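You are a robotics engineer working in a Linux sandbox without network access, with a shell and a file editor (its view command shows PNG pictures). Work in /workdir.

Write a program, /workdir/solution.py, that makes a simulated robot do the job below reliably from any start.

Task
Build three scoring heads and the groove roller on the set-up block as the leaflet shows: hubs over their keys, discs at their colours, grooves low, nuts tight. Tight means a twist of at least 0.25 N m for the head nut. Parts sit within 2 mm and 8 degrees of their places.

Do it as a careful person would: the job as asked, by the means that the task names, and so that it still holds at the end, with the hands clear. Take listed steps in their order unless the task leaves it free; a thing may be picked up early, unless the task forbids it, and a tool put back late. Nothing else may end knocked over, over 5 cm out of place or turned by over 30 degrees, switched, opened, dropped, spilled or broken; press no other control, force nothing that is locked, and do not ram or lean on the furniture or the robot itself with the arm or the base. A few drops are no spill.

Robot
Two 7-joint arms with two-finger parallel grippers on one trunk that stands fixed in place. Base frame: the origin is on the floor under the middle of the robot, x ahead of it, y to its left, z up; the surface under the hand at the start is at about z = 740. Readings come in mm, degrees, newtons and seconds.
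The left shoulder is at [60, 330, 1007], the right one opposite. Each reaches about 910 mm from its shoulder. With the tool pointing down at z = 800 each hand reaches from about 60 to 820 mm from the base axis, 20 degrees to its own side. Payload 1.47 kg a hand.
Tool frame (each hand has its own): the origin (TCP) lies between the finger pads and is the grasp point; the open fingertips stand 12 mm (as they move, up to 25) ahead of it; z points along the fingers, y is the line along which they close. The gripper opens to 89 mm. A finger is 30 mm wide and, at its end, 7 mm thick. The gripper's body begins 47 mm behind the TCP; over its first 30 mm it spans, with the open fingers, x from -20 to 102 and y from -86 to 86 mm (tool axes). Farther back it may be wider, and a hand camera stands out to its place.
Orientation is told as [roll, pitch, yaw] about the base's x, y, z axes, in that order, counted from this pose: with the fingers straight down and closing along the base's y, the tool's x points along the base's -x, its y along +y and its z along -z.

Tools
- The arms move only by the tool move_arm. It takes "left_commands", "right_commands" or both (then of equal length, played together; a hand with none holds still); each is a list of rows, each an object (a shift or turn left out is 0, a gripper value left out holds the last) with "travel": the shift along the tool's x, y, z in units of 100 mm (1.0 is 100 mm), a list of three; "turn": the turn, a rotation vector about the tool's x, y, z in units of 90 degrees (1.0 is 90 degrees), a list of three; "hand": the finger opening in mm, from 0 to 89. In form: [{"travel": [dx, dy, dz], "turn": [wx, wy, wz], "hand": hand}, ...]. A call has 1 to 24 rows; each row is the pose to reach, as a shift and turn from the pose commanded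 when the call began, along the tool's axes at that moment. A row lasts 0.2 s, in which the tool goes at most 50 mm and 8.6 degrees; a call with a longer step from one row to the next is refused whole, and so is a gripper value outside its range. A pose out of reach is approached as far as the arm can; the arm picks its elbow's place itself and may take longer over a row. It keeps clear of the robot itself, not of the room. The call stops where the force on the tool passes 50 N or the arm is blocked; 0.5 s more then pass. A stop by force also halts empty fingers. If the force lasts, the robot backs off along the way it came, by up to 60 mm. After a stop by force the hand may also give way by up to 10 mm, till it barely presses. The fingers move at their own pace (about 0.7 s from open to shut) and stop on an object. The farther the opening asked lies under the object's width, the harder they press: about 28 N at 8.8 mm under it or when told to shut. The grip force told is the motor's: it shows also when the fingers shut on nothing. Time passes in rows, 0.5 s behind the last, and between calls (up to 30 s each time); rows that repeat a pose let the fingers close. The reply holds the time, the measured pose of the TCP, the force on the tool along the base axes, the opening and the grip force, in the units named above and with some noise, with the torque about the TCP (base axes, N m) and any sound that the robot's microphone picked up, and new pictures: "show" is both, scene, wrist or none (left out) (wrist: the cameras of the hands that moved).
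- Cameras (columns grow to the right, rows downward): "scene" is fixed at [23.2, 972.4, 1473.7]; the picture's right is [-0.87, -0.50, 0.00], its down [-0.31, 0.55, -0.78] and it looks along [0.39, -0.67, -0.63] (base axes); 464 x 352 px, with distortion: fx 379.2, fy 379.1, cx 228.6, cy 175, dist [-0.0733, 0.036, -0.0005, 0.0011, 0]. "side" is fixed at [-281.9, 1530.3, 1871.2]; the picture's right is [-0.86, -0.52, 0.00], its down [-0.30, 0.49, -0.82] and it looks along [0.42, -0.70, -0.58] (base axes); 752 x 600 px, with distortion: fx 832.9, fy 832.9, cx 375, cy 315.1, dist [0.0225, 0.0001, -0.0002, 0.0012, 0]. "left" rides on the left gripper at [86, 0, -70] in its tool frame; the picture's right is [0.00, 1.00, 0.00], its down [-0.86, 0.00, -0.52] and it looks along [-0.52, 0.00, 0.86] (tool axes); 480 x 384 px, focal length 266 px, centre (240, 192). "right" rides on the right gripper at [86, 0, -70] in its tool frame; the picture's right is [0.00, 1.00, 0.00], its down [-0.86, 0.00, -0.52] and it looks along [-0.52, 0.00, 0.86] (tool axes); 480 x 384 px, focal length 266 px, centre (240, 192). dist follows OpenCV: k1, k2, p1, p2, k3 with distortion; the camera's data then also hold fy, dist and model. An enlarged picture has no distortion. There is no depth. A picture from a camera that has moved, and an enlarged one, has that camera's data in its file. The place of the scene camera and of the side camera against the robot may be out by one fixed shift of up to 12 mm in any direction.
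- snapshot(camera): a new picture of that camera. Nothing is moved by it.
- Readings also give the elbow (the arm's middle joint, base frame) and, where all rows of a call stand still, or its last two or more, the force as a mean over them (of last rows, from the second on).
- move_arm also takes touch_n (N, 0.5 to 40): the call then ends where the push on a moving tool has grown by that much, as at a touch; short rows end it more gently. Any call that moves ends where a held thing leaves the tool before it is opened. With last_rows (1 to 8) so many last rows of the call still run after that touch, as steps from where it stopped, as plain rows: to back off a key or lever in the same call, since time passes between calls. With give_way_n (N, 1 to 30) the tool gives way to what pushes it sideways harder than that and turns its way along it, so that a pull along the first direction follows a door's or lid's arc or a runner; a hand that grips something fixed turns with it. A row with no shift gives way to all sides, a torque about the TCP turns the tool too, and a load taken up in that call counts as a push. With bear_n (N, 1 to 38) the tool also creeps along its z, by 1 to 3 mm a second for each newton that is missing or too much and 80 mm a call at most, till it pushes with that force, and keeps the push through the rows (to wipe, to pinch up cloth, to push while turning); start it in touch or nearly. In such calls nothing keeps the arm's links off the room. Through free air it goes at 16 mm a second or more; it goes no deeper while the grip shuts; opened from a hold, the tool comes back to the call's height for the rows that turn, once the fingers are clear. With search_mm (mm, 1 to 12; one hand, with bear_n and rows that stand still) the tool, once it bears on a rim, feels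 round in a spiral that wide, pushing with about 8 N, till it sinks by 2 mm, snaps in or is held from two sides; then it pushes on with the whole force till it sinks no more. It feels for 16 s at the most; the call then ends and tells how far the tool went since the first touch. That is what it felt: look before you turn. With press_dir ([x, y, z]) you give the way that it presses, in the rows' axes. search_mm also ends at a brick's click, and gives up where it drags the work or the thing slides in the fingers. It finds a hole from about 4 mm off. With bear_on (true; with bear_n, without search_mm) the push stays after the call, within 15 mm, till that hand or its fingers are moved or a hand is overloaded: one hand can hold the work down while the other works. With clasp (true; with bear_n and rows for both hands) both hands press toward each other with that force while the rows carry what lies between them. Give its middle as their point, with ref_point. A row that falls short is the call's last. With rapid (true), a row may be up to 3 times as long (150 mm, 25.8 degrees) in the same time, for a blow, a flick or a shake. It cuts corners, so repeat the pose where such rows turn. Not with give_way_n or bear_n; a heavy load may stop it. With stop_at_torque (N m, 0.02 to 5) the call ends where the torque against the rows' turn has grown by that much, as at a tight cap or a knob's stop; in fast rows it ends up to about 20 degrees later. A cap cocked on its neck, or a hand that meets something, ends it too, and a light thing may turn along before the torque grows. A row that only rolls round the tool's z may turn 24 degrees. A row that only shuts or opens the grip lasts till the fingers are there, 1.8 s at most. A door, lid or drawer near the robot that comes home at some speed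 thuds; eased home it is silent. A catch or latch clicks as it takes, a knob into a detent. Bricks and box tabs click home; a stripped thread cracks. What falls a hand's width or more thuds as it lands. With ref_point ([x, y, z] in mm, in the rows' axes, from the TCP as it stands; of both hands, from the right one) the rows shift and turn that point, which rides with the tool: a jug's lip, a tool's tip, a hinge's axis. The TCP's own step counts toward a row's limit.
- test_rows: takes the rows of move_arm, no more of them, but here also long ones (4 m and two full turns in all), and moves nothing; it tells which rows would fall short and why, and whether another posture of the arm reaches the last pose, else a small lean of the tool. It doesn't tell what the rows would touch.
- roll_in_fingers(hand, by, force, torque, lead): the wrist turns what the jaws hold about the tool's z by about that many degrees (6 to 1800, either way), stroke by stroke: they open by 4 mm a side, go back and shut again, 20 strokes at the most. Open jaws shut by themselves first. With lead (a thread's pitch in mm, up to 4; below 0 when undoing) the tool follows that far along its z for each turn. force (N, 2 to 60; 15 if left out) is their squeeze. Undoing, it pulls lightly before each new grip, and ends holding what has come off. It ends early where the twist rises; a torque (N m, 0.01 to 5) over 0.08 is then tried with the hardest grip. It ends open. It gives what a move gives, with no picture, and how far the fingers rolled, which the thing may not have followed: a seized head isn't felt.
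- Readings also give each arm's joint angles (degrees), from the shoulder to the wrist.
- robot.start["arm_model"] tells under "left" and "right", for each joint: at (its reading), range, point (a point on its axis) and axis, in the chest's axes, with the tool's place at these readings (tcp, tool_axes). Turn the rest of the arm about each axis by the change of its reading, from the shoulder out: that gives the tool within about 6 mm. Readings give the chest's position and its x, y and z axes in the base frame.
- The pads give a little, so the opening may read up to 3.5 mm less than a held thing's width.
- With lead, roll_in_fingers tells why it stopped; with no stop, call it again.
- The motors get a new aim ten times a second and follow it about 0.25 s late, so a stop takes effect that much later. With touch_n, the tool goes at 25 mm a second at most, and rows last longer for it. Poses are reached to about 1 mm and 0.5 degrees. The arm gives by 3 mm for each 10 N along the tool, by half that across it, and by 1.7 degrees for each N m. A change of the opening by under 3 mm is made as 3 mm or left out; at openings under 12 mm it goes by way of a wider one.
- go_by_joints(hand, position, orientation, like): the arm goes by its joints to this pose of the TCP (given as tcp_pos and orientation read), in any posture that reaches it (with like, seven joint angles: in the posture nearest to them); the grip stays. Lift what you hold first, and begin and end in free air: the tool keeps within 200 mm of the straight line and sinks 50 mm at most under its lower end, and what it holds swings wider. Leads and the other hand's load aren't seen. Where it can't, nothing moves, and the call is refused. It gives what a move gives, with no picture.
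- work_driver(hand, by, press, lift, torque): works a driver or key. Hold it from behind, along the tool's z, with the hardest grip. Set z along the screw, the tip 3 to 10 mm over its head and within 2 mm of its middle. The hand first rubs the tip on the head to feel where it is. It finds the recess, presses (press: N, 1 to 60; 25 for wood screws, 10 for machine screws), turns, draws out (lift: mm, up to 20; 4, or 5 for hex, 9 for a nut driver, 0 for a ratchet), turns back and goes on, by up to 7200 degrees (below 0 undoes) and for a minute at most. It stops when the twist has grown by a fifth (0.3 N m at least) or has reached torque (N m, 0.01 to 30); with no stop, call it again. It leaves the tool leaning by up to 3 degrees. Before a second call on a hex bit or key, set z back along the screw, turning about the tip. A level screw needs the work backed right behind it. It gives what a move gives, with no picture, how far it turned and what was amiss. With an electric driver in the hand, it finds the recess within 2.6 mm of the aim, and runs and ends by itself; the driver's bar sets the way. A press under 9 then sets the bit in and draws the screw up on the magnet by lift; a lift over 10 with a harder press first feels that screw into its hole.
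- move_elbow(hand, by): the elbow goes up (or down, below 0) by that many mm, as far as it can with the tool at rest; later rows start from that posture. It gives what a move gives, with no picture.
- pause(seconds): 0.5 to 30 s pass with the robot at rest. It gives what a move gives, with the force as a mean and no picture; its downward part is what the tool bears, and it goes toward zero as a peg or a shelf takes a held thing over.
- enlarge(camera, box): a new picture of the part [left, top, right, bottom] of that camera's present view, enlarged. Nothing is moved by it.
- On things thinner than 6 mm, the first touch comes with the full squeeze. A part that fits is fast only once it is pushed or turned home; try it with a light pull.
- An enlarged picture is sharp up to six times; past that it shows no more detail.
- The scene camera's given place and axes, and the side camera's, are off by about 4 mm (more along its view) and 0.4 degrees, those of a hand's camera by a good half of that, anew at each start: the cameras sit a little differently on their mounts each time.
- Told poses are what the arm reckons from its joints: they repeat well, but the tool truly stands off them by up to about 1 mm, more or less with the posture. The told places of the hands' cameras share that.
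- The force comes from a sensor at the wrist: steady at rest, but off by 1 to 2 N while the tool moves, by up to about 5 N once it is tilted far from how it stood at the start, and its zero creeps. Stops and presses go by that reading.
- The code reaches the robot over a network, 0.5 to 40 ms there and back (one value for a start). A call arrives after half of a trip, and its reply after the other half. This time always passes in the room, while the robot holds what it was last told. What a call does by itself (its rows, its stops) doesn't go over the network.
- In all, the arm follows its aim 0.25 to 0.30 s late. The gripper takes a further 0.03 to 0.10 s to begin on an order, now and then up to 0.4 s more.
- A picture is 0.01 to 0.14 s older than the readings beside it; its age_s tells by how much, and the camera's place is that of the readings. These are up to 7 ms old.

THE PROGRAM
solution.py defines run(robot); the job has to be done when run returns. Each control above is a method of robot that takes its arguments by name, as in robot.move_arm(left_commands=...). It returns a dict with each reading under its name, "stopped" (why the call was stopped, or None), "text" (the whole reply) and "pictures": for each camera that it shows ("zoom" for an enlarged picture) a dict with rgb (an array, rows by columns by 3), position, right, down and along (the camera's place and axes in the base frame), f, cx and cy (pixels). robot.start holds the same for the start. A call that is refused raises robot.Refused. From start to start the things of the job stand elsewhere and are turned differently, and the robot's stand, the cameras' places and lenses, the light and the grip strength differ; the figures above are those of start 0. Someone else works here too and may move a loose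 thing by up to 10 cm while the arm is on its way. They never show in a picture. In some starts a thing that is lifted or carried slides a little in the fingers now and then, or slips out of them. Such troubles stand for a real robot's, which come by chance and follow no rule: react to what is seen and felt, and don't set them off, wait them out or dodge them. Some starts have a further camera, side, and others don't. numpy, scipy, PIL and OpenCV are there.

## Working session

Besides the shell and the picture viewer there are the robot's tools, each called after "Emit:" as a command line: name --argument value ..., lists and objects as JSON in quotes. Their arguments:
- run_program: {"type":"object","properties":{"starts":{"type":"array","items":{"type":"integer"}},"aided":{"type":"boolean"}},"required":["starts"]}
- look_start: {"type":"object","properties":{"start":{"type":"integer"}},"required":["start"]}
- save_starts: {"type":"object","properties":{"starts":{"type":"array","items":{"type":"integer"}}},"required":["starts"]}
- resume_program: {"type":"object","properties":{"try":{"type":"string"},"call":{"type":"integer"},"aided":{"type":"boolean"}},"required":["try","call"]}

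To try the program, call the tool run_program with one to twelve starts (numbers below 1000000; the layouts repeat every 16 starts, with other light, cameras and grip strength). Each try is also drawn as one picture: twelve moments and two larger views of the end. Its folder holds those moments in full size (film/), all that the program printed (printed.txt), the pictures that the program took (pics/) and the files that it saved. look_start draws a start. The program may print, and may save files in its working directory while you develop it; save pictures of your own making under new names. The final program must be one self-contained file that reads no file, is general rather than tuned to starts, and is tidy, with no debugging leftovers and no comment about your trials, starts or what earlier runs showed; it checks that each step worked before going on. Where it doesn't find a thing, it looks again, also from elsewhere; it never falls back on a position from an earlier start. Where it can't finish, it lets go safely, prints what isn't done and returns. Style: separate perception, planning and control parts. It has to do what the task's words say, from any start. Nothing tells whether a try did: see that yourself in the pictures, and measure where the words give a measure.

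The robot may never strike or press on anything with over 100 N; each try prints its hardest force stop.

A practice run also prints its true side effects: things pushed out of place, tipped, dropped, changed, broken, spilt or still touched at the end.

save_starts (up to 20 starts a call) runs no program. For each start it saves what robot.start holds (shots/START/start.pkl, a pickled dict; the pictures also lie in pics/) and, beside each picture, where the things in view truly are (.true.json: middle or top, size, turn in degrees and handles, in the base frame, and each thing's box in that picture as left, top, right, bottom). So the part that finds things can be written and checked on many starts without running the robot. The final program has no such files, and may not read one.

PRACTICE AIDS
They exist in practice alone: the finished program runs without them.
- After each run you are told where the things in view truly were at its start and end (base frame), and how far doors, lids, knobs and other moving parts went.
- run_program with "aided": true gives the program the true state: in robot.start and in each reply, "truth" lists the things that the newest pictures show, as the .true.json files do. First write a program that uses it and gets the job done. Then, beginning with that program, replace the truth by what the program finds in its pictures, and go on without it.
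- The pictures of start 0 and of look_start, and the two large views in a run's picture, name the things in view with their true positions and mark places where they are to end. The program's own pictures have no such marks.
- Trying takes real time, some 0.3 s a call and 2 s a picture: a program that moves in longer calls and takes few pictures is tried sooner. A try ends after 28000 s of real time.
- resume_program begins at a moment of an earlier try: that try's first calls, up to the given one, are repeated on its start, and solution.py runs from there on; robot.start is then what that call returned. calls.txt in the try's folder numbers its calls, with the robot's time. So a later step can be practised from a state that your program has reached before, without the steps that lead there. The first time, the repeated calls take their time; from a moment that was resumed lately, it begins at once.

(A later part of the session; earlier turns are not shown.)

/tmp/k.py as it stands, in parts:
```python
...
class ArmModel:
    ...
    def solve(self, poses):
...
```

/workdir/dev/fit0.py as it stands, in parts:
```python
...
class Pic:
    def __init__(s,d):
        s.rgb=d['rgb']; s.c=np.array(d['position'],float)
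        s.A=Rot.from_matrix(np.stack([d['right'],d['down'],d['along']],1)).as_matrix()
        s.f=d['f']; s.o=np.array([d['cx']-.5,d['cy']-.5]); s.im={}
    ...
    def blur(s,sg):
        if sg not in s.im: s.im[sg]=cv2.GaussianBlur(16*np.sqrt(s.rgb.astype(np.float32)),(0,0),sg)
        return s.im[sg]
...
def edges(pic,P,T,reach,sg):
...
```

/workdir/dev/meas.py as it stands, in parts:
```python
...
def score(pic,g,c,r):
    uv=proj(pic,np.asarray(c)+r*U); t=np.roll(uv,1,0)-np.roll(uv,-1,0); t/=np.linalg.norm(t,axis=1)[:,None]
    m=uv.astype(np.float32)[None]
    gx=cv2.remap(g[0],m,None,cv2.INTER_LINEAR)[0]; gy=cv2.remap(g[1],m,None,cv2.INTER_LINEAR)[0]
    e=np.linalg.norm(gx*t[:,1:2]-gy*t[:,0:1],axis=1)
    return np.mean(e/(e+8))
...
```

```bash
cd /workdir; cp /tmp/k.py dev/kin0.py; python3 dev/ortho.py; python3 -c "
import json
for n in ('left','scene'):
    d=json.load(open('shots/0/pics/000_%s.true.json'%n))
    print(n, type(d))
    for k in (d if isinstance(d,list) else d.get('things',d)): print(k)
"
```

```text
0 []
1 []
2 [(551, -27, np.int32(675))]
3 [(598, 609, np.int32(806))]
4 [(555, 23, np.int32(453))]
5 [(607, 73, np.int32(526))]
6 []
7 [(550, -27, np.int32(514))]
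8 [(549, 126, np.int32(631))]
9 [(557, 73, np.int32(747))]
10 []
11 [(619, 674, np.int32(992)), (502, 179, np.int32(776))]
12 [(504, -25, np.int32(739))]
13 [(601, 125, np.int32(613))]
14 [(554, -23, np.int32(814))]
15 []
left <class 'dict'>
{'name': 'head hub', 'centre': [403.0, 60.0, 754.0], 'size': [51.0, 51.0, 28.0], 'yaw': -109.0, 'tilt': 0, 'foot_top_z': [740.0, 768.0], 'box': [112, 77, 149, 113]}
{'name': 'head washer', 'centre': [412.0, 629.0, 759.0], 'size': [65.0, 65.0, 4.0], 'yaw': -87.0, 'tilt': 0, 'foot_top_z': [757.0, 761.0]}
{'name': 'yellow head disc', 'centre': [613.0, 543.0, 758.0], 'size': [69.0, 69.0, 2.0], 'yaw': -87.0, 'tilt': 0, 'foot_top_z': [757.0, 759.0], 'box': [393, 200, 432, 230]}
{'name': 'head washer', 'centre': [418.0, 531.0, 759.0], 'size': [65.0, 65.0, 4.0], 'yaw': -87.0, 'tilt': 0, 'foot_top_z': [757.0, 761.0], 'box': [425, 85, 473, 130]}
{'name': 'head hub', 'centre': [470.0, -59.0, 754.0], 'size': [51.0, 51.0, 28.0], 'yaw': 20.0, 'tilt': 0, 'foot_top_z': [740.0, 768.0], 'box': [48, 122, 84, 154]}
{'name': 'head washer', 'centre': [423.0, 433.0, 759.0], 'size': [65.0, 65.0, 4.0], 'yaw': -87.0, 'tilt': 0, 'foot_top_z': [757.0, 761.0], 'box': [359, 89, 405, 133]}
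{'name': 'red head disc', 'centre': [619.0, 445.0, 758.0], 'size': [69.0, 69.0, 2.0], 'yaw': -17.0, 'tilt': 0, 'foot_top_z': [757.0, 759.0], 'box': [340, 202, 378, 232]}
{'name': 'head washer', 'centre': [510.0, 635.0, 759.0], 'size': [65.0, 65.0, 4.0], 'yaw': -87.0, 'tilt': 0, 'foot_top_z': [757.0, 761.0], 'box': [467, 152, 480, 183]}
{'name': 'head hub', 'centre': [428.0, -138.0, 754.0], 'size': [51.0, 51.0, 28.0], 'yaw': 105.0, 'tilt': 0, 'foot_top_z': [740.0, 768.0], 'box': [0, 94, 26, 129]}
{'name': 'head washer', 'centre': [516.0, 537.0, 759.0], 'size': [65.0, 65.0, 4.0], 'yaw': -87.0, 'tilt': 0, 'foot_top_z': [757.0, 761.0], 'box': [407, 149, 450, 185]}
{'name': 'blue head disc', 'centre': [608.0, 640.0, 758.0], 'size': [69.0, 69.0, 2.0], 'yaw': 53.0, 'tilt': 0, 'foot_top_z': [757.0, 759.0], 'box': [446, 197, 480, 228]}
{'name': 'head washer', 'centre': [521.0, 439.0, 759.0], 'size': [65.0, 65.0, 4.0], 'yaw': -87.0, 'tilt': 0, 'foot_top_z': [757.0, 761.0], 'box': [349, 153, 389, 188]}
{'name': 'bearing sleeve', 'centre': [437.0, 140.0, 773.0], 'size': [40.0, 40.0, 66.0], 'yaw': -160.0, 'tilt': 0, 'foot_top_z': [740.0, 806.0], 'box': [168, 105, 200, 141]}
{'name': 'groove roller', 'centre': [656.0, -142.0, 760.0], 'size': [67.0, 67.0, 40.0], 'yaw': 128.0, 'tilt': 0, 'foot_top_z': [740.0, 780.0], 'box': [28, 215, 74, 252]}
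{'name': 'end collar', 'centre': [695.0, -237.0, 746.0], 'size': [42.0, 42.0, 13.0], 'yaw': -58.0, 'tilt': 0, 'foot_top_z': [740.0, 753.0], 'box': [3, 234, 29, 253]}
{'name': 'head nut', 'centre': [563.0, 6.0, 761.0], 'size': [51.0, 51.0, 8.0], 'yaw': -94.0, 'tilt': 0, 'foot_top_z': [757.0, 765.0], 'box': [101, 179, 132, 206]}
scene <class 'dict'>
{'name': 'head hub', 'centre': [403.0, 60.0, 754.0], 'size': [51.0, 51.0, 28.0], 'yaw': -109.0, 'tilt': 0, 'foot_top_z': [740.0, 768.0], 'box': [262, 150, 278, 164]}
{'name': 'head washer', 'centre': [412.0, 629.0, 759.0], 'size': [65.0, 65.0, 4.0], 'yaw': -87.0, 'tilt': 0, 'foot_top_z': [757.0, 761.0], 'box': [143, 272, 172, 298]}
{'name': 'yellow head disc', 'centre': [613.0, 543.0, 758.0], 'size': [69.0, 69.0, 2.0], 'yaw': -87.0, 'tilt': 0, 'foot_top_z': [757.0, 759.0], 'box': [103, 217, 130, 236]}
{'name': 'head washer', 'centre': [418.0, 531.0, 759.0], 'size': [65.0, 65.0, 4.0], 'yaw': -87.0, 'tilt': 0, 'foot_top_z': [757.0, 761.0], 'box': [167, 242, 194, 264]}
{'name': 'head hub', 'centre': [470.0, -59.0, 754.0], 'size': [51.0, 51.0, 28.0], 'yaw': 20.0, 'tilt': 0, 'foot_top_z': [740.0, 768.0], 'box': [259, 127, 273, 140]}
{'name': 'head washer', 'centre': [423.0, 433.0, 759.0], 'size': [65.0, 65.0, 4.0], 'yaw': -87.0, 'tilt': 0, 'foot_top_z': [757.0, 761.0], 'box': [188, 217, 213, 237]}
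{'name': 'red head disc', 'centre': [619.0, 445.0, 758.0], 'size': [69.0, 69.0, 2.0], 'yaw': -17.0, 'tilt': 0, 'foot_top_z': [757.0, 759.0], 'box': [127, 195, 152, 212]}
{'name': 'head washer', 'centre': [510.0, 635.0, 759.0], 'size': [65.0, 65.0, 4.0], 'yaw': -87.0, 'tilt': 0, 'foot_top_z': [757.0, 761.0], 'box': [108, 256, 137, 280]}
{'name': 'head hub', 'centre': [428.0, -138.0, 754.0], 'size': [51.0, 51.0, 28.0], 'yaw': 105.0, 'tilt': 0, 'foot_top_z': [740.0, 768.0], 'box': [279, 120, 294, 133]}
{'name': 'head washer', 'centre': [516.0, 537.0, 759.0], 'size': [65.0, 65.0, 4.0], 'yaw': -87.0, 'tilt': 0, 'foot_top_z': [757.0, 761.0], 'box': [134, 230, 160, 250]}
{'name': 'blue head disc', 'centre': [608.0, 640.0, 758.0], 'size': [69.0, 69.0, 2.0], 'yaw': 53.0, 'tilt': 0, 'foot_top_z': [757.0, 759.0], 'box': [76, 242, 106, 265]}
{'name': 'head washer', 'centre': [521.0, 439.0, 759.0], 'size': [65.0, 65.0, 4.0], 'yaw': -87.0, 'tilt': 0, 'foot_top_z': [757.0, 761.0], 'box': [157, 205, 181, 224]}
{'name': 'bearing sleeve', 'centre': [437.0, 140.0, 773.0], 'size': [40.0, 40.0, 66.0], 'yaw': -160.0, 'tilt': 0, 'foot_top_z': [740.0, 806.0], 'box': [242, 150, 255, 173]}
{'name': 'groove roller', 'centre': [656.0, -142.0, 760.0], 'size': [67.0, 67.0, 40.0], 'yaw': 128.0, 'tilt': 0, 'foot_top_z': [740.0, 780.0], 'box': [224, 100, 241, 117]}
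{'name': 'end collar', 'centre': [695.0, -237.0, 746.0], 'size': [42.0, 42.0, 13.0], 'yaw': -58.0, 'tilt': 0, 'foot_top_z': [740.0, 753.0], 'box': [230, 95, 240, 102]}
{'name': 'head nut', 'centre': [563.0, 6.0, 761.0], 'size': [51.0, 51.0, 8.0], 'yaw': -94.0, 'tilt': 0, 'foot_top_z': [757.0, 765.0], 'box': [227, 128, 242, 138]}
```

View /tmp/a.png

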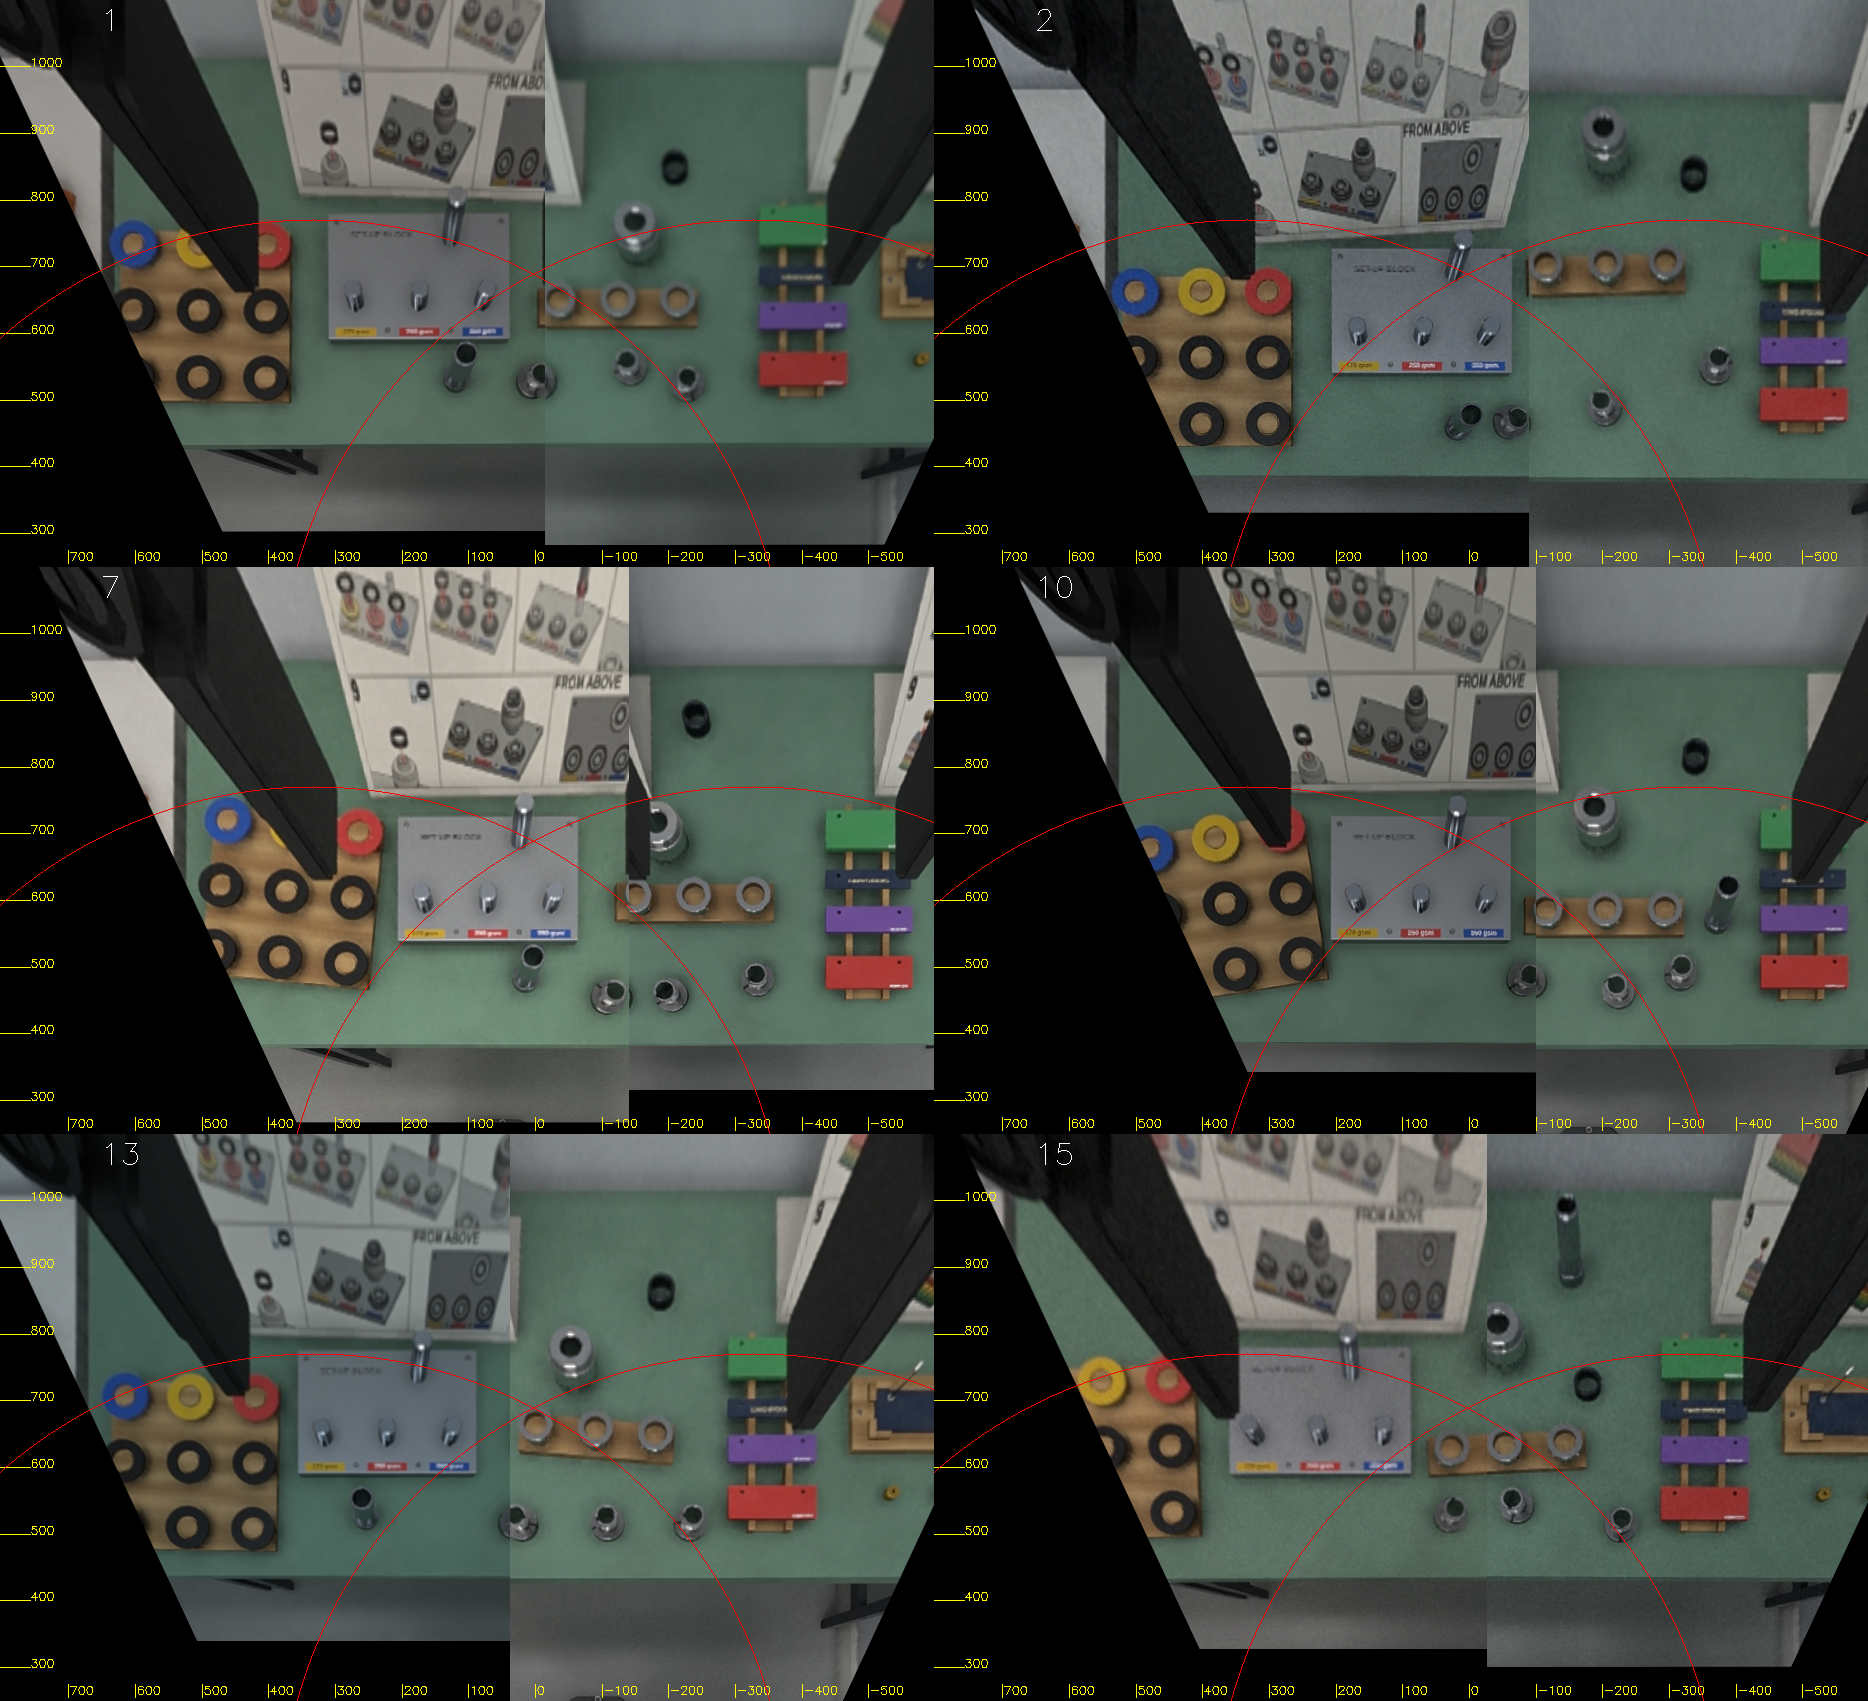

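View /workdir/start0/pics/000_side.png

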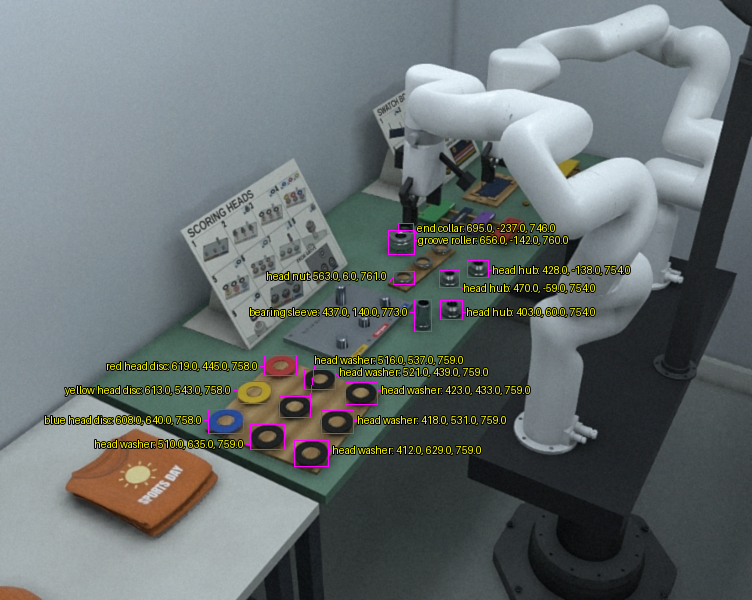

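```bash
mkdir -p /workdir/src && cd /workdir && cat > src/a_head.py <<'EOF'
"""Builds three scoring heads and the groove roller on the set-up block.

The hand cameras find the block and the parts by their circular edges. The left arm fits
the parts in the leaflet's order; the right arm brings it what lies out of its reach.

Lengths are in mm, angles in degrees, forces in N, all in the robot's base frame.
A pose is [x, y, z, roll, pitch, yaw]; its yaw is not wrapped, as it follows the wrist joint.
"""

from dataclasses import dataclass, field

import cv2
import numpy as np
from scipy.optimize import least_squares
from scipy.spatial.transform import Rotation

UP = np.array([0.0, 0.0, 1.0])


class Setback(Exception):
    """A step did not work out; it may be tried again after a fresh look."""


# ======================================================================================
# The things of the job and the gripper
# ======================================================================================

@dataclass(frozen=True)
class Shape:
    """A turned part. Heights are counted from its top face, upward."""

    height: float
    radius: float
    edges: tuple            # circles that show in a picture: (radius, height, weight)
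    solids: tuple           # tubes that hide what is behind them: (low, high, inner, outer)
    grip_width: float = 0   # its diameter where the fingers hold it
    grip_depth: float = 0   # how far under its top the fingertips go

    @property
    def bore(self):
        return self.edges[0][0]


PEG = Shape(25, 12.7, ((10.7, 0, 1), (12.7, -2, 1)), ((-25, -2, 0, 12.7), (-2, 0, 0, 10.7)))
HUB = Shape(28, 25.4, ((12.85, 0, 1), (15.15, 0, 0.5), (16.65, -1.5, 0.5), (25.2, -18.4, 0.7)),
            ((-28, -18, 12.85, 25), (-18, -1.5, 12.85, 16.65), (-1.5, 0, 12.85, 15.15)), 33.3, 15)
WASHER = Shape(3.6, 32.35, ((16.85, 0, 1), (32.35, 0, 1), (32.35, -3.6, 0.7), (16.85, -3.6, 0.7)),
               ((-3.6, 0, 16.85, 32.35),), 64.7, 6.5)
DISC = Shape(2.3, 34.5, ((16.85, 0, 1), (34.5, -1.1, 1)), ((-2.3, 0, 16.85, 33),), 69, 5.5)
NUT = Shape(8, 25.4, ((16.85, 0, 1), (25.35, -0.5, 1)), ((-8, 0, 16.85, 24.9),), 50.8, 6.5)
SLEEVE = Shape(66, 19.8, ((12.85, 0, 1), (14.5, 0, 0.5), (15.7, -1.2, 0.7), (19.5, -54, 0.5)),
               ((-66, -54, 12.85, 19.3), (-54, -1.2, 12.85, 15.7), (-1.2, 0, 12.85, 14.5)), 31.4, 28)
ROLLER = Shape(40, 33.3, ((15.95, -0.6, 1), (29.5, -0.3, 1), (33.1, -7.6, 0.7)),
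               ((-40, -7.6, 16.6, 33), (-7.6, 0, 16.6, 29.3)), 66.6, 28)
COLLAR = Shape(12.7, 21, ((15.95, -0.5, 1), (21, -0.5, 1), (21, -12.2, 0.7), (15.95, -12.2, 0.7)),
               ((-12.7, 0, 16.5, 20.5),), 42, 10.5)


@dataclass(frozen=True)
class Kind:
    name: str
    shape: Shape
    finish: str             # "steel", "black" or a colour
    count: int
    raised: bool = False    # laid out on a wooden boss, not on the bare bench


KINDS = {kind.name: kind for kind in (
    Kind("hub", HUB, "steel", 3),
    Kind("washer", WASHER, "black", 6, raised=True),
    Kind("yellow disc", DISC, "yellow", 1, raised=True),
    Kind("red disc", DISC, "red", 1, raised=True),
    Kind("blue disc", DISC, "blue", 1, raised=True),
    Kind("nut", NUT, "steel", 3, raised=True),
    Kind("sleeve", SLEEVE, "steel", 1),
    Kind("roller", ROLLER, "steel", 1),
    Kind("collar", COLLAR, "black", 1),
)}

NOMINAL_BENCH_Z = 740
BOSS_HEIGHT = 17
BLOCK_HEIGHT = 14
PEG_SPACING = 98
LABEL_TO_PEG = 42

FINGERS_DOWN = np.diag([-1.0, 1.0, -1.0])
FULL_OPENING = 89
PAD_HALF_WIDTH = 15
CAMERA_PLACE = np.array([86.0, 0.0, -70.0])


def tool_axes(pose):
    """The tool's x, y and z as columns, for one pose or many."""
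    return Rotation.from_euler("xyz", np.asarray(pose)[..., 3:], degrees=True).as_matrix() @ FINGERS_DOWN


def tip_reach(opening):
    """How far the fingertips stand ahead of the TCP."""
    return np.interp(opening, [15, 32, 42, 51, 65, 69, 75, 89], [25.5, 24.9, 24.1, 22.8, 19.9, 19, 17.3, 12.2])


def finger_corners(opening):
    """The corners of both fingers in the tool frame: [finger, tip or root, corner, xyz]."""
    inner = opening / 2
    tip = [(x, y, tip_reach(opening)) for x in (-PAD_HALF_WIDTH, PAD_HALF_WIDTH) for y in (inner, inner + 7)]
    root = [(x, y, -47) for x in (-20, 20) for y in (inner, inner + 34)]
    return np.array([tip, root]) * np.array([[1, 1, 1], [1, -1, 1]])[:, None, None]


def unit(vector):
    return vector / np.linalg.norm(vector, axis=-1, keepdims=True)


def heading(angle):
    """The level unit vector at this angle from the base's x."""
    angle = np.radians(angle)
    return np.stack([np.cos(angle), np.sin(angle), np.zeros_like(angle)], -1)


def wrap(angle):
    return (angle + 180) % 360 - 180


def apart(a, b):
    """The level distance between places."""
    return np.linalg.norm(np.asarray(a)[..., :2] - np.asarray(b)[..., :2], axis=-1)


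def frame_about(axis):
    """Right-handed axes, as columns, whose z is the given axis."""
    x = unit(np.cross([0, 1.0, 0] if abs(axis[1]) < 0.9 else UP, axis))
    return np.stack([x, np.cross(axis, x), axis], 1)


EOF
cat > src/b_perception.py <<'EOF'
# ======================================================================================
# Perception
# ======================================================================================

class Grid:
    """A level raster over the bench: rows run along x, columns along y."""

    def __init__(self, low, high, cell):
        self.low, self.cell = np.array(low, float), cell
        self.xy = np.stack(np.meshgrid(*(np.arange(a, b, cell) for a, b in zip(low, high)), indexing="ij"), -1)
        self.shape = self.xy.shape[:2]

    def at_height(self, z):
        return np.dstack([self.xy, np.full(self.shape, z)])

    def read(self, raster, places):
        index = np.round((np.asarray(places)[..., :2] - self.low) / self.cell).astype(int)
        index = np.clip(index, 0, np.array(self.shape) - 1)
        return raster[index[..., 0], index[..., 1]]


class View:
    """A picture with its camera, corrected by the camera's mounting error."""

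    def __init__(self, picture, mount, fingers=()):
        self.rgb = picture["rgb"]
        self.focal = picture["f"]
        self.centre = np.array([picture["cx"], picture["cy"]]) - 0.5
        told = Rotation.from_matrix(np.stack([picture["right"], picture["down"], picture["along"]], 1))
        self.origin = picture["position"] + told.apply(mount[:3])
        self.axes = (told * Rotation.from_rotvec(mount[3:], degrees=True)).as_matrix()
        self._smoothed = {}
        self.clear = np.ones(self.rgb.shape[:2], np.uint8)
        self.clear[:3] = self.clear[-3:] = self.clear[:, :3] = self.clear[:, -3:] = 0
        for corners in fingers:
            cv2.fillConvexPoly(self.clear, cv2.convexHull(self.project(corners).astype(np.int32)), 0)

    def project(self, points):
        local = (points - self.origin) @ self.axes
        return self.centre + self.focal * local[..., :2] / np.maximum(local[..., 2:], 1)

    def pixel_size(self, point):
        return np.linalg.norm(point - self.origin) / self.focal

    def smoothed(self, sigma):
        """The blurred picture, with its dark tones spread."""
        if sigma not in self._smoothed:
            self._smoothed[sigma] = cv2.GaussianBlur(16 * np.sqrt(self.rgb.astype(np.float32)), (0, 0), sigma)
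        return self._smoothed[sigma]

    def sample(self, image, points, interpolation=cv2.INTER_LINEAR):
        """The image's values where a list or raster of points shows."""
        pixels = self.project(points).astype(np.float32)
        if pixels.ndim == 2:
            return cv2.remap(image, pixels[None], None, interpolation)[0]
        return cv2.remap(image, pixels, None, interpolation)

    def colours(self, points):
        return self.sample(self.rgb, points).astype(np.float32)

    def sees(self, points):
        return self.sample(self.clear, points, cv2.INTER_NEAREST) > 0


@dataclass
class Fit:
    """A shape laid over a picture: its top's middle, its axis, and the share of its edges found."""

    top: np.ndarray
    axis: np.ndarray
    quality: float

    @property
    def lean(self):
        return np.degrees(np.arccos(np.clip(self.axis[2], -1, 1)))


def hidden(shape, points, eye):
    """Which points the shape itself hides from the eye, both given in the shape's frame."""
    rays = points[:, None] + unit(eye - points)[:, None] * np.r_[0.5, 1, np.arange(1.5, 90, 1.5)][:, None]
    radius, height = np.hypot(rays[..., 0], rays[..., 1]), rays[..., 2]
    inside = [(height > low) & (height < high) & (radius > inner + 0.05) & (radius < outer - 0.05)
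              for low, high, inner, outer in shape.solids]
    return np.any(inside, axis=(0, 2))


def outline(shape, view, top, axis, count=90):
    """Points on the shape's visible edges (from its top), their tangents and their weights."""
    frame = frame_about(axis)
    angles = np.linspace(0, 360, count, endpoint=False)
    points = np.concatenate([radius * heading(angles) + height * UP for radius, height, _ in shape.edges])
    tangents = np.tile(heading(angles + 90), (len(shape.edges), 1))
    weights = np.repeat([weight for _, _, weight in shape.edges], count)
    shown = ~hidden(shape, points, (view.origin - top) @ frame) & view.sees(top + points @ frame.T)
    return points[shown] @ frame.T, tangents[shown] @ frame.T, weights[shown]


def nearest_edges(view, points, tangents, reach):
    """Looks across each outline point for an edge: its pixel, its normal and its strength."""
    pixels = view.project(points)
    along = unit(view.project(points + 0.1 * tangents) - pixels)
    normals = along[:, ::-1] * [1, -1]
    steps = np.arange(-reach - 1.5, reach + 1.6, 0.5)
    lines = [(pixels + shift * along)[:, None] + normals[:, None] * steps[:, None] for shift in (-3, -1, 1, 3)]
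    profile = np.mean([cv2.remap(view.smoothed(1.2), line.astype(np.float32), None, cv2.INTER_LINEAR,
                                 borderMode=cv2.BORDER_REPLICATE) for line in lines], axis=0)
    slope = np.linalg.norm(profile[:, 4:] - profile[:, :-4], axis=2) / 2
    before, here, after, steps = slope[:, :-2], slope[:, 1:-1], slope[:, 2:], steps[3:-3]
    merit = ((here >= after) & (here > before)) * here / (here + 4) * np.exp(-0.5 * (steps / reach) ** 2)
    best = np.arange(len(points)), merit.argmax(1)
    before, here, after = before[best], here[best], after[best]
    offset = steps[best[1]] + 0.5 * np.clip(0.5 * (before - after) / np.minimum(before - 2 * here + after, -1e-6), -1, 1)
    return pixels + normals * offset[:, None], normals, (merit[best] > 0) * here ** 2 / (here ** 2 + 4)


def slide_onto_edges(shape, view, top, axis, span):
    """Shifts the shape across its axis, by up to span, to where its outline meets most edges."""
    points, tangents, weights = outline(shape, view, top, axis, 48)
    if len(points) < 10:
        return top
    along = unit(view.project(top + points + 0.1 * tangents) - view.project(top + points))[..., None]
    while span > 0.7:
        step = span / 8
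        sigma = round(max(1.2, 0.7 * step / view.pixel_size(top)), 1)
        offsets = np.linspace(-span, span, 17)
        shifts = np.stack(np.meshgrid(offsets, offsets), -1).reshape(-1, 2) @ frame_about(axis).T[:2]
        du, dv = (view.sample(cv2.Sobel(view.smoothed(sigma), cv2.CV_32F, *order) * sigma / 8,
                              top + points + shifts[:, None]) for order in ((1, 0), (0, 1)))
        across = np.linalg.norm(du * along[:, 1] - dv * along[:, 0], axis=2)
        lengthwise = np.linalg.norm(du * along[:, 0] + dv * along[:, 1], axis=2)
        edge = np.maximum(across - lengthwise, 0)
        top = top + shifts[((edge / (edge + 5)) @ weights).argmax()]
        span = 1.5 * step
    return top


def fit_shape(shape, view, top, axis=UP, span=6, freedom=3):
    """Fits a shape near the given place. Freedom 2 shifts it across its axis, 3 also along it, 5 also tilts it."""
    top = slide_onto_edges(shape, view, np.array(top, float), axis, span)
    pixel = view.pixel_size(top)
    for reach in (1.2, 0.9, 0.6, 0.4, 0.4, 0.4):
        reach = max(reach, 2 * pixel)
        points, tangents, weights = outline(shape, view, top, axis)
        if len(points) < 30:
            return Fit(top, axis, 0.0)
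        found, normals, strength = nearest_edges(view, top + points, tangents, reach / pixel)
        frame = frame_about(axis).T
        motions = [*frame, np.cross(frame[0], points) / 25, np.cross(frame[1], points) / 25][:freedom]
        start, *moved = (((view.project(top + points + 0.01 * motion) - found) * normals).sum(1) * pixel
                         for motion in [0, *motions])
        jacobian = (np.array(moved) - start).T / 0.01
        change = np.zeros(5)
        for _ in range(8):
            miss = start + jacobian @ change[:freedom]
            trusted = jacobian.T * weights * strength / (1 + (4 * miss / reach) ** 2)
            change[:freedom] = np.linalg.solve(trusted @ jacobian + 1e-3 * np.eye(freedom), -trusted @ start)
        top = top + change[:3] @ frame
        axis = Rotation.from_rotvec(change[3:] @ frame[:2] / 25).apply(axis)
    return Fit(top, axis, float(np.average(strength * (np.abs(miss) < max(0.2, pixel)), weights=weights)))


def colourfulness(rgb):
    """How yellow, red and blue the colours are, each from 0 to 1."""
    red, green, blue = np.moveaxis(rgb, -1, 0)
    leads = {"yellow": np.minimum(red, 1.15 * green) - blue - 2 * np.abs(red - 1.15 * green),
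             "red": red - np.maximum(green, blue) - 2 * np.maximum(green - blue, 0),
             "blue": blue - np.maximum(red, green) + 0.5 * np.minimum(green - red, blue - green)}
    return {name: np.clip(lead / (rgb.max(-1) + 20), 0, 1) for name, lead in leads.items()}


def peaks(score, grid, count, spacing):
    """The highest local maxima of a raster, as (value, place)."""
    size = int(spacing / grid.cell) | 1
    tops = (score >= cv2.dilate(score, np.ones((size, size), np.uint8))) & (score > 0)
    values, places = score[tops], grid.xy[tops]
    return [(values[i], places[i]) for i in np.argsort(-values)[:count]]


def find_labels(view):
    """Finds the row of three coloured labels on the block: (score, {colour: place}), best first."""
    grid = Grid((250, -600), (1000, 800), 2)
    plane = grid.at_height(NOMINAL_BENCH_Z + BLOCK_HEIGHT)
    bars = {}
    for name, amount in colourfulness(view.colours(plane)).items():
        mean = cv2.blur(amount, (25, 5))
        beside = np.max([np.roll(mean, shift, 0) for shift in (-9, 9, -18, -27)], axis=0)
        bars[name] = peaks(mean - 2 * beside, grid, 6, 50)
    rows = []
    for trio in itertools.product(*bars.values()):
        places = np.array(sorted((place for _, place in trio), key=lambda place: place[1]))
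        steps = np.diff(places, axis=0)
        if np.abs(np.linalg.norm(steps, axis=1) - PEG_SPACING).max() < 14 and abs(steps[0, 0] - steps[1, 0]) < 10:
            rows.append((min(value for value, _ in trio), {name: place for name, (_, place) in zip(bars, trio)}))
    return sorted(rows, key=lambda row: -row[0])


def circle_scores(shape, view, grid, top_z):
    """For each cell, how well the picture's edges match the upright shape standing there."""
    total = np.zeros(grid.shape, np.float32)
    for radius, height, weight in shape.edges:
        plane = grid.at_height(top_z + height)
        image = cv2.GaussianBlur(view.sample(view.smoothed(0.6), plane), (0, 0), 0.7)
        dx, dy = (cv2.Sobel(image, cv2.CV_32F, *order) / 8 for order in ((0, 1), (1, 0)))
        scale = view.sees(plane) / ((dx * dx + dy * dy).sum(2) + 30)
        half = int(radius / grid.cell) + 3
        x, y = np.mgrid[-half:half + 1, -half:half + 1] * grid.cell
        ring = np.exp(-0.5 * ((np.hypot(x, y) - radius) / grid.cell) ** 2)
        ring, angle = ring / ring.sum(), 2 * np.arctan2(y, x)
        total += weight * (cv2.filter2D(((dx * dx - dy * dy).sum(2) * scale).astype(np.float32), -1, ring * np.cos(angle))
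                           + cv2.filter2D((2 * (dx * dy).sum(2) * scale).astype(np.float32), -1, ring * np.sin(angle)))
    return total / sum(weight for _, _, weight in shape.edges)


EOF
sed -i 's/^from dataclasses import dataclass, field/import itertools\nfrom dataclasses import dataclass, field/' src/a_head.py
cat > dev/lib.py <<'EOF'
import glob, sys, pickle, json
sys.dont_write_bytecode=True
exec(compile(''.join(open(f).read() for f in sorted(glob.glob('/workdir/src/[a-y]_*.py'))),'/workdir/solution_src','exec'))
NAMES={'head hub':'hub','head washer':'washer','yellow head disc':'yellow disc','red head disc':'red disc','blue head disc':'blue disc','head nut':'nut','bearing sleeve':'sleeve','groove roller':'roller','end collar':'collar'}
def shot(s,side):
    d=pickle.load(open(f'/workdir/shots/{s}/start.pkl','rb'))
    pose=np.r_[d[side+'_tcp_pos'],d[side+'_orientation']]
    f=(pose[:3]+finger_corners(d[side+'_opening'])@tool_axes(pose).T).reshape(2,-1,3)
    return View(d['pictures'][side],np.zeros(6),f)
def truth(s):
    T=[]
    for c in ('left','right','scene'):
        t=json.load(open(f'/workdir/shots/{s}/pics/000_{c}.true.json')); t=t.get('things',t)
        for k in t:
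            if k['name'] in NAMES and not any(np.allclose(k['centre'],o[1]) for o in T): T.append((NAMES[k['name']],np.array(k['centre']),k['yaw']))
    return T
EOF
cat > /tmp/t1.py <<'EOF'
exec(open('/workdir/dev/lib.py').read())
import time
for s in range(16):
    for side in ('left','right'):
        v=shot(s,side); r=find_labels(v)
        print(s,side,[(round(float(a),2),{k:tuple(p.astype(int).tolist()) for k,p in b.items()}) for a,b in r[:2]])
ims=[]
for s,side in ((0,'left'),(7,'right')):
    v=shot(s,side); im=v.rgb.copy(); e=cv2.Canny(v.clear*255,1,2)>0; im[e]=(255,255,0); ims.append(im)
cv2.imwrite('/tmp/a.png',np.hstack(ims)[:,:,::-1])
EOF
python3 /tmp/t1.py
```

```text
0 left [(0.14, {'yellow': (502, 314), 'red': (502, 218), 'blue': (502, 124)})]
0 right []
1 left [(0.16, {'yellow': (602, 268), 'red': (602, 170), 'blue': (602, 76)})]
1 right []
2 left [(0.14, {'yellow': (552, 162), 'red': (550, 68), 'blue': (550, -20)})]
2 right []
3 left [(0.16, {'yellow': (452, 314), 'red': (452, 220), 'blue': (452, 128)})]
3 right []
4 left [(0.09, {'yellow': (556, 214), 'red': (554, 120), 'blue': (554, 22)})]
4 right []
5 left [(0.1, {'yellow': (608, 268), 'red': (606, 168), 'blue': (606, 74)})]
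5 right []
6 left [(0.18, {'yellow': (502, 210), 'red': (502, 116), 'blue': (500, 20)})]
6 right []
7 left [(0.22, {'yellow': (550, 164), 'red': (550, 70), 'blue': (550, -24)})]
7 right []
8 left [(0.15, {'yellow': (550, 314), 'red': (548, 222), 'blue': (548, 130)})]
8 right [(0.01, {'yellow': (460, -342), 'red': (548, -318), 'blue': (632, -306)}), (0.01, {'yellow': (460, -342), 'red': (548, -316), 'blue': (632, -306)})]
9 left [(0.15, {'yellow': (558, 264), 'red': (558, 172), 'blue': (556, 70)})]
9 right []
10 left [(0.16, {'yellow': (552, 166), 'red': (550, 68), 'blue': (550, -24)})]
10 right []
11 left [(0.2, {'yellow': (502, 368), 'red': (502, 272), 'blue': (502, 178)})]
11 right []
12 left [(0.06, {'yellow': (504, 164), 'red': (504, 72), 'blue': (504, -24)})]
12 right []
13 left [(0.11, {'yellow': (602, 312), 'red': (600, 220), 'blue': (600, 126)})]
13 right [(0.12, {'yellow': (602, 306), 'red': (602, 220), 'blue': (602, 128)})]
14 left [(0.1, {'yellow': (554, 168), 'red': (554, 70), 'blue': (554, -18)})]
14 right []
15 left [(0.12, {'yellow': (600, 316), 'red': (602, 224), 'blue': (602, 122)})]
15 right []
```

View /tmp/a.png

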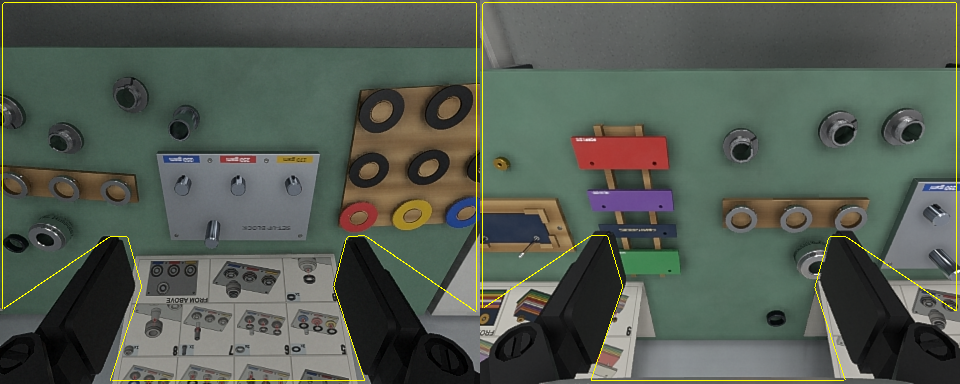

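```bash
cd /workdir && sed -i 's/for y in (inner, inner + 34)\]/for y in (inner, inner + 18)]/' src/a_head.py && cat > /tmp/t2.py <<'EOF'
exec(open('/workdir/dev/lib.py').read())
import time, collections
res=collections.defaultdict(lambda:([],[]))
t0=time.time()
for s in range(16):
    T=truth(s)
    for side in ('left','right'):
        v=shot(s,side)
        grid=Grid((300,v.origin[1]-420),(930,v.origin[1]+420),1.5)
        for name in ('hub','washer','red disc','nut','sleeve','roller','collar'):
            k=KINDS[name]; z=740+k.shape.height+17*k.raised
            sc=circle_scores(k.shape,v,grid,z)
            tr=[c for n,c,y in T if KINDS[n].shape is k.shape]
            hit=set()
            for rank,(val,p) in enumerate(peaks(sc,grid,k.count+6,30)):
                d=[apart(c,p) for c in tr]; ok=min(d)<9
                if name=='nut' and not ok and abs(p[0]-tr[0][0])<40 and min(abs(min(d)-85),abs(min(d)-170))<9: ok=True
                if ok: hit.add(int(np.argmin(d)))
                f=fit_shape(k.shape,v,np.r_[p,z],span=0,freedom=3)
                res[name][0 if ok else 1].append((val,f.quality,rank,f.top[2]-z))
            for i,c in enumerate(tr):
                if i not in hit and v.sees(np.r_[c[:2],z]+k.shape.radius*heading(np.arange(0,360,30.))).all() and abs(c[1]-v.origin[1])<400: print('missed',s,side,name,c,round(float(grid.read(sc,c)),2))
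print(time.time()-t0)
for n,(a,b) in res.items():
    a,b=np.array(a),np.array(b)
    print(n,len(a),'true score',np.percentile(a[:,0],[0,10,50]).round(2),'q',np.percentile(a[:,1],[0,10,50]).round(2),'rank',a[:,2].max(),'dz',np.percentile(a[:,3],[5,50,95]).round(0),'| false',np.percentile(b[:,0],[50,90,100]).round(2),np.percentile(b[:,1],[50,90,100]).round(2))
EOF
python3 /tmp/t2.py
```

```text
missed 0 left hub [403.  60. 754.] 0.46
missed 0 left hub [470. -59. 754.] 0.54
missed 0 left sleeve [437. 140. 773.] 0.54
missed 0 left roller [ 656. -142.  760.] 0.57
missed 1 left hub [ 553. -144.  754.] 0.51
missed 3 left hub [363. 110. 754.] 0.47
missed 6 left hub [425. -28. 754.] 0.37
missed 6 left red disc [618. 316. 758.] 0.35
missed 6 left roller [ 637. -193.  760.] 0.2
missed 7 right collar [ 893. -242.  746.] 0.31
missed 8 right sleeve [ 797. -150.  773.] 0.07
missed 10 right collar [ 834. -344.  746.] 0.36
missed 11 left hub [440. 221. 754.] 0.43
missed 11 left hub [409. 129. 754.] 0.37
missed 14 left sleeve [491. 126. 773.] 0.46
62.04457688331604
hub 71 true score [0.43 0.5  0.55] q [0.4  0.48 0.55] rank 8.0 dz [-85. -21.  -5.] | false [0.55 0.72 0.76] [0.54 0.74 0.85]
washer 65 true score [0.33 0.68 0.81] q [0.65 0.74 0.79] rank 11.0 dz [-15.  -9.  -2.] | false [0.38 0.59 0.73] [0.55 0.78 0.98]
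red disc 29 true score [0.45 0.51 0.72] q [0.67 0.71 0.94] rank 6.0 dz [-14.  -5.   0.] | false [0.47 0.82 0.86] [0.69 0.94 0.99]
nut 84 true score [0.41 0.55 0.64] q [0.52 0.85 0.95] rank 6.0 dz [-13.  -8.  -1.] | false [0.46 0.55 0.66] [0.52 0.65 0.95]
sleeve 16 true score [0.5  0.53 0.59] q [0.45 0.55 0.64] rank 6.0 dz [-46. -20. -10.] | false [0.57 0.72 0.75] [0.66 0.8  0.93]
roller 19 true score [0.5  0.51 0.58] q [0.59 0.62 0.76] rank 6.0 dz [-30. -18. -10.] | false [0.44 0.78 0.8 ] [0.55 0.69 0.86]
collar 16 true score [0.52 0.63 0.65] q [0.58 0.59 0.61] rank 1.0 dz [-47. -31. -12.] | false [0.47 0.55 0.67] [0.48 0.57 0.83]
```

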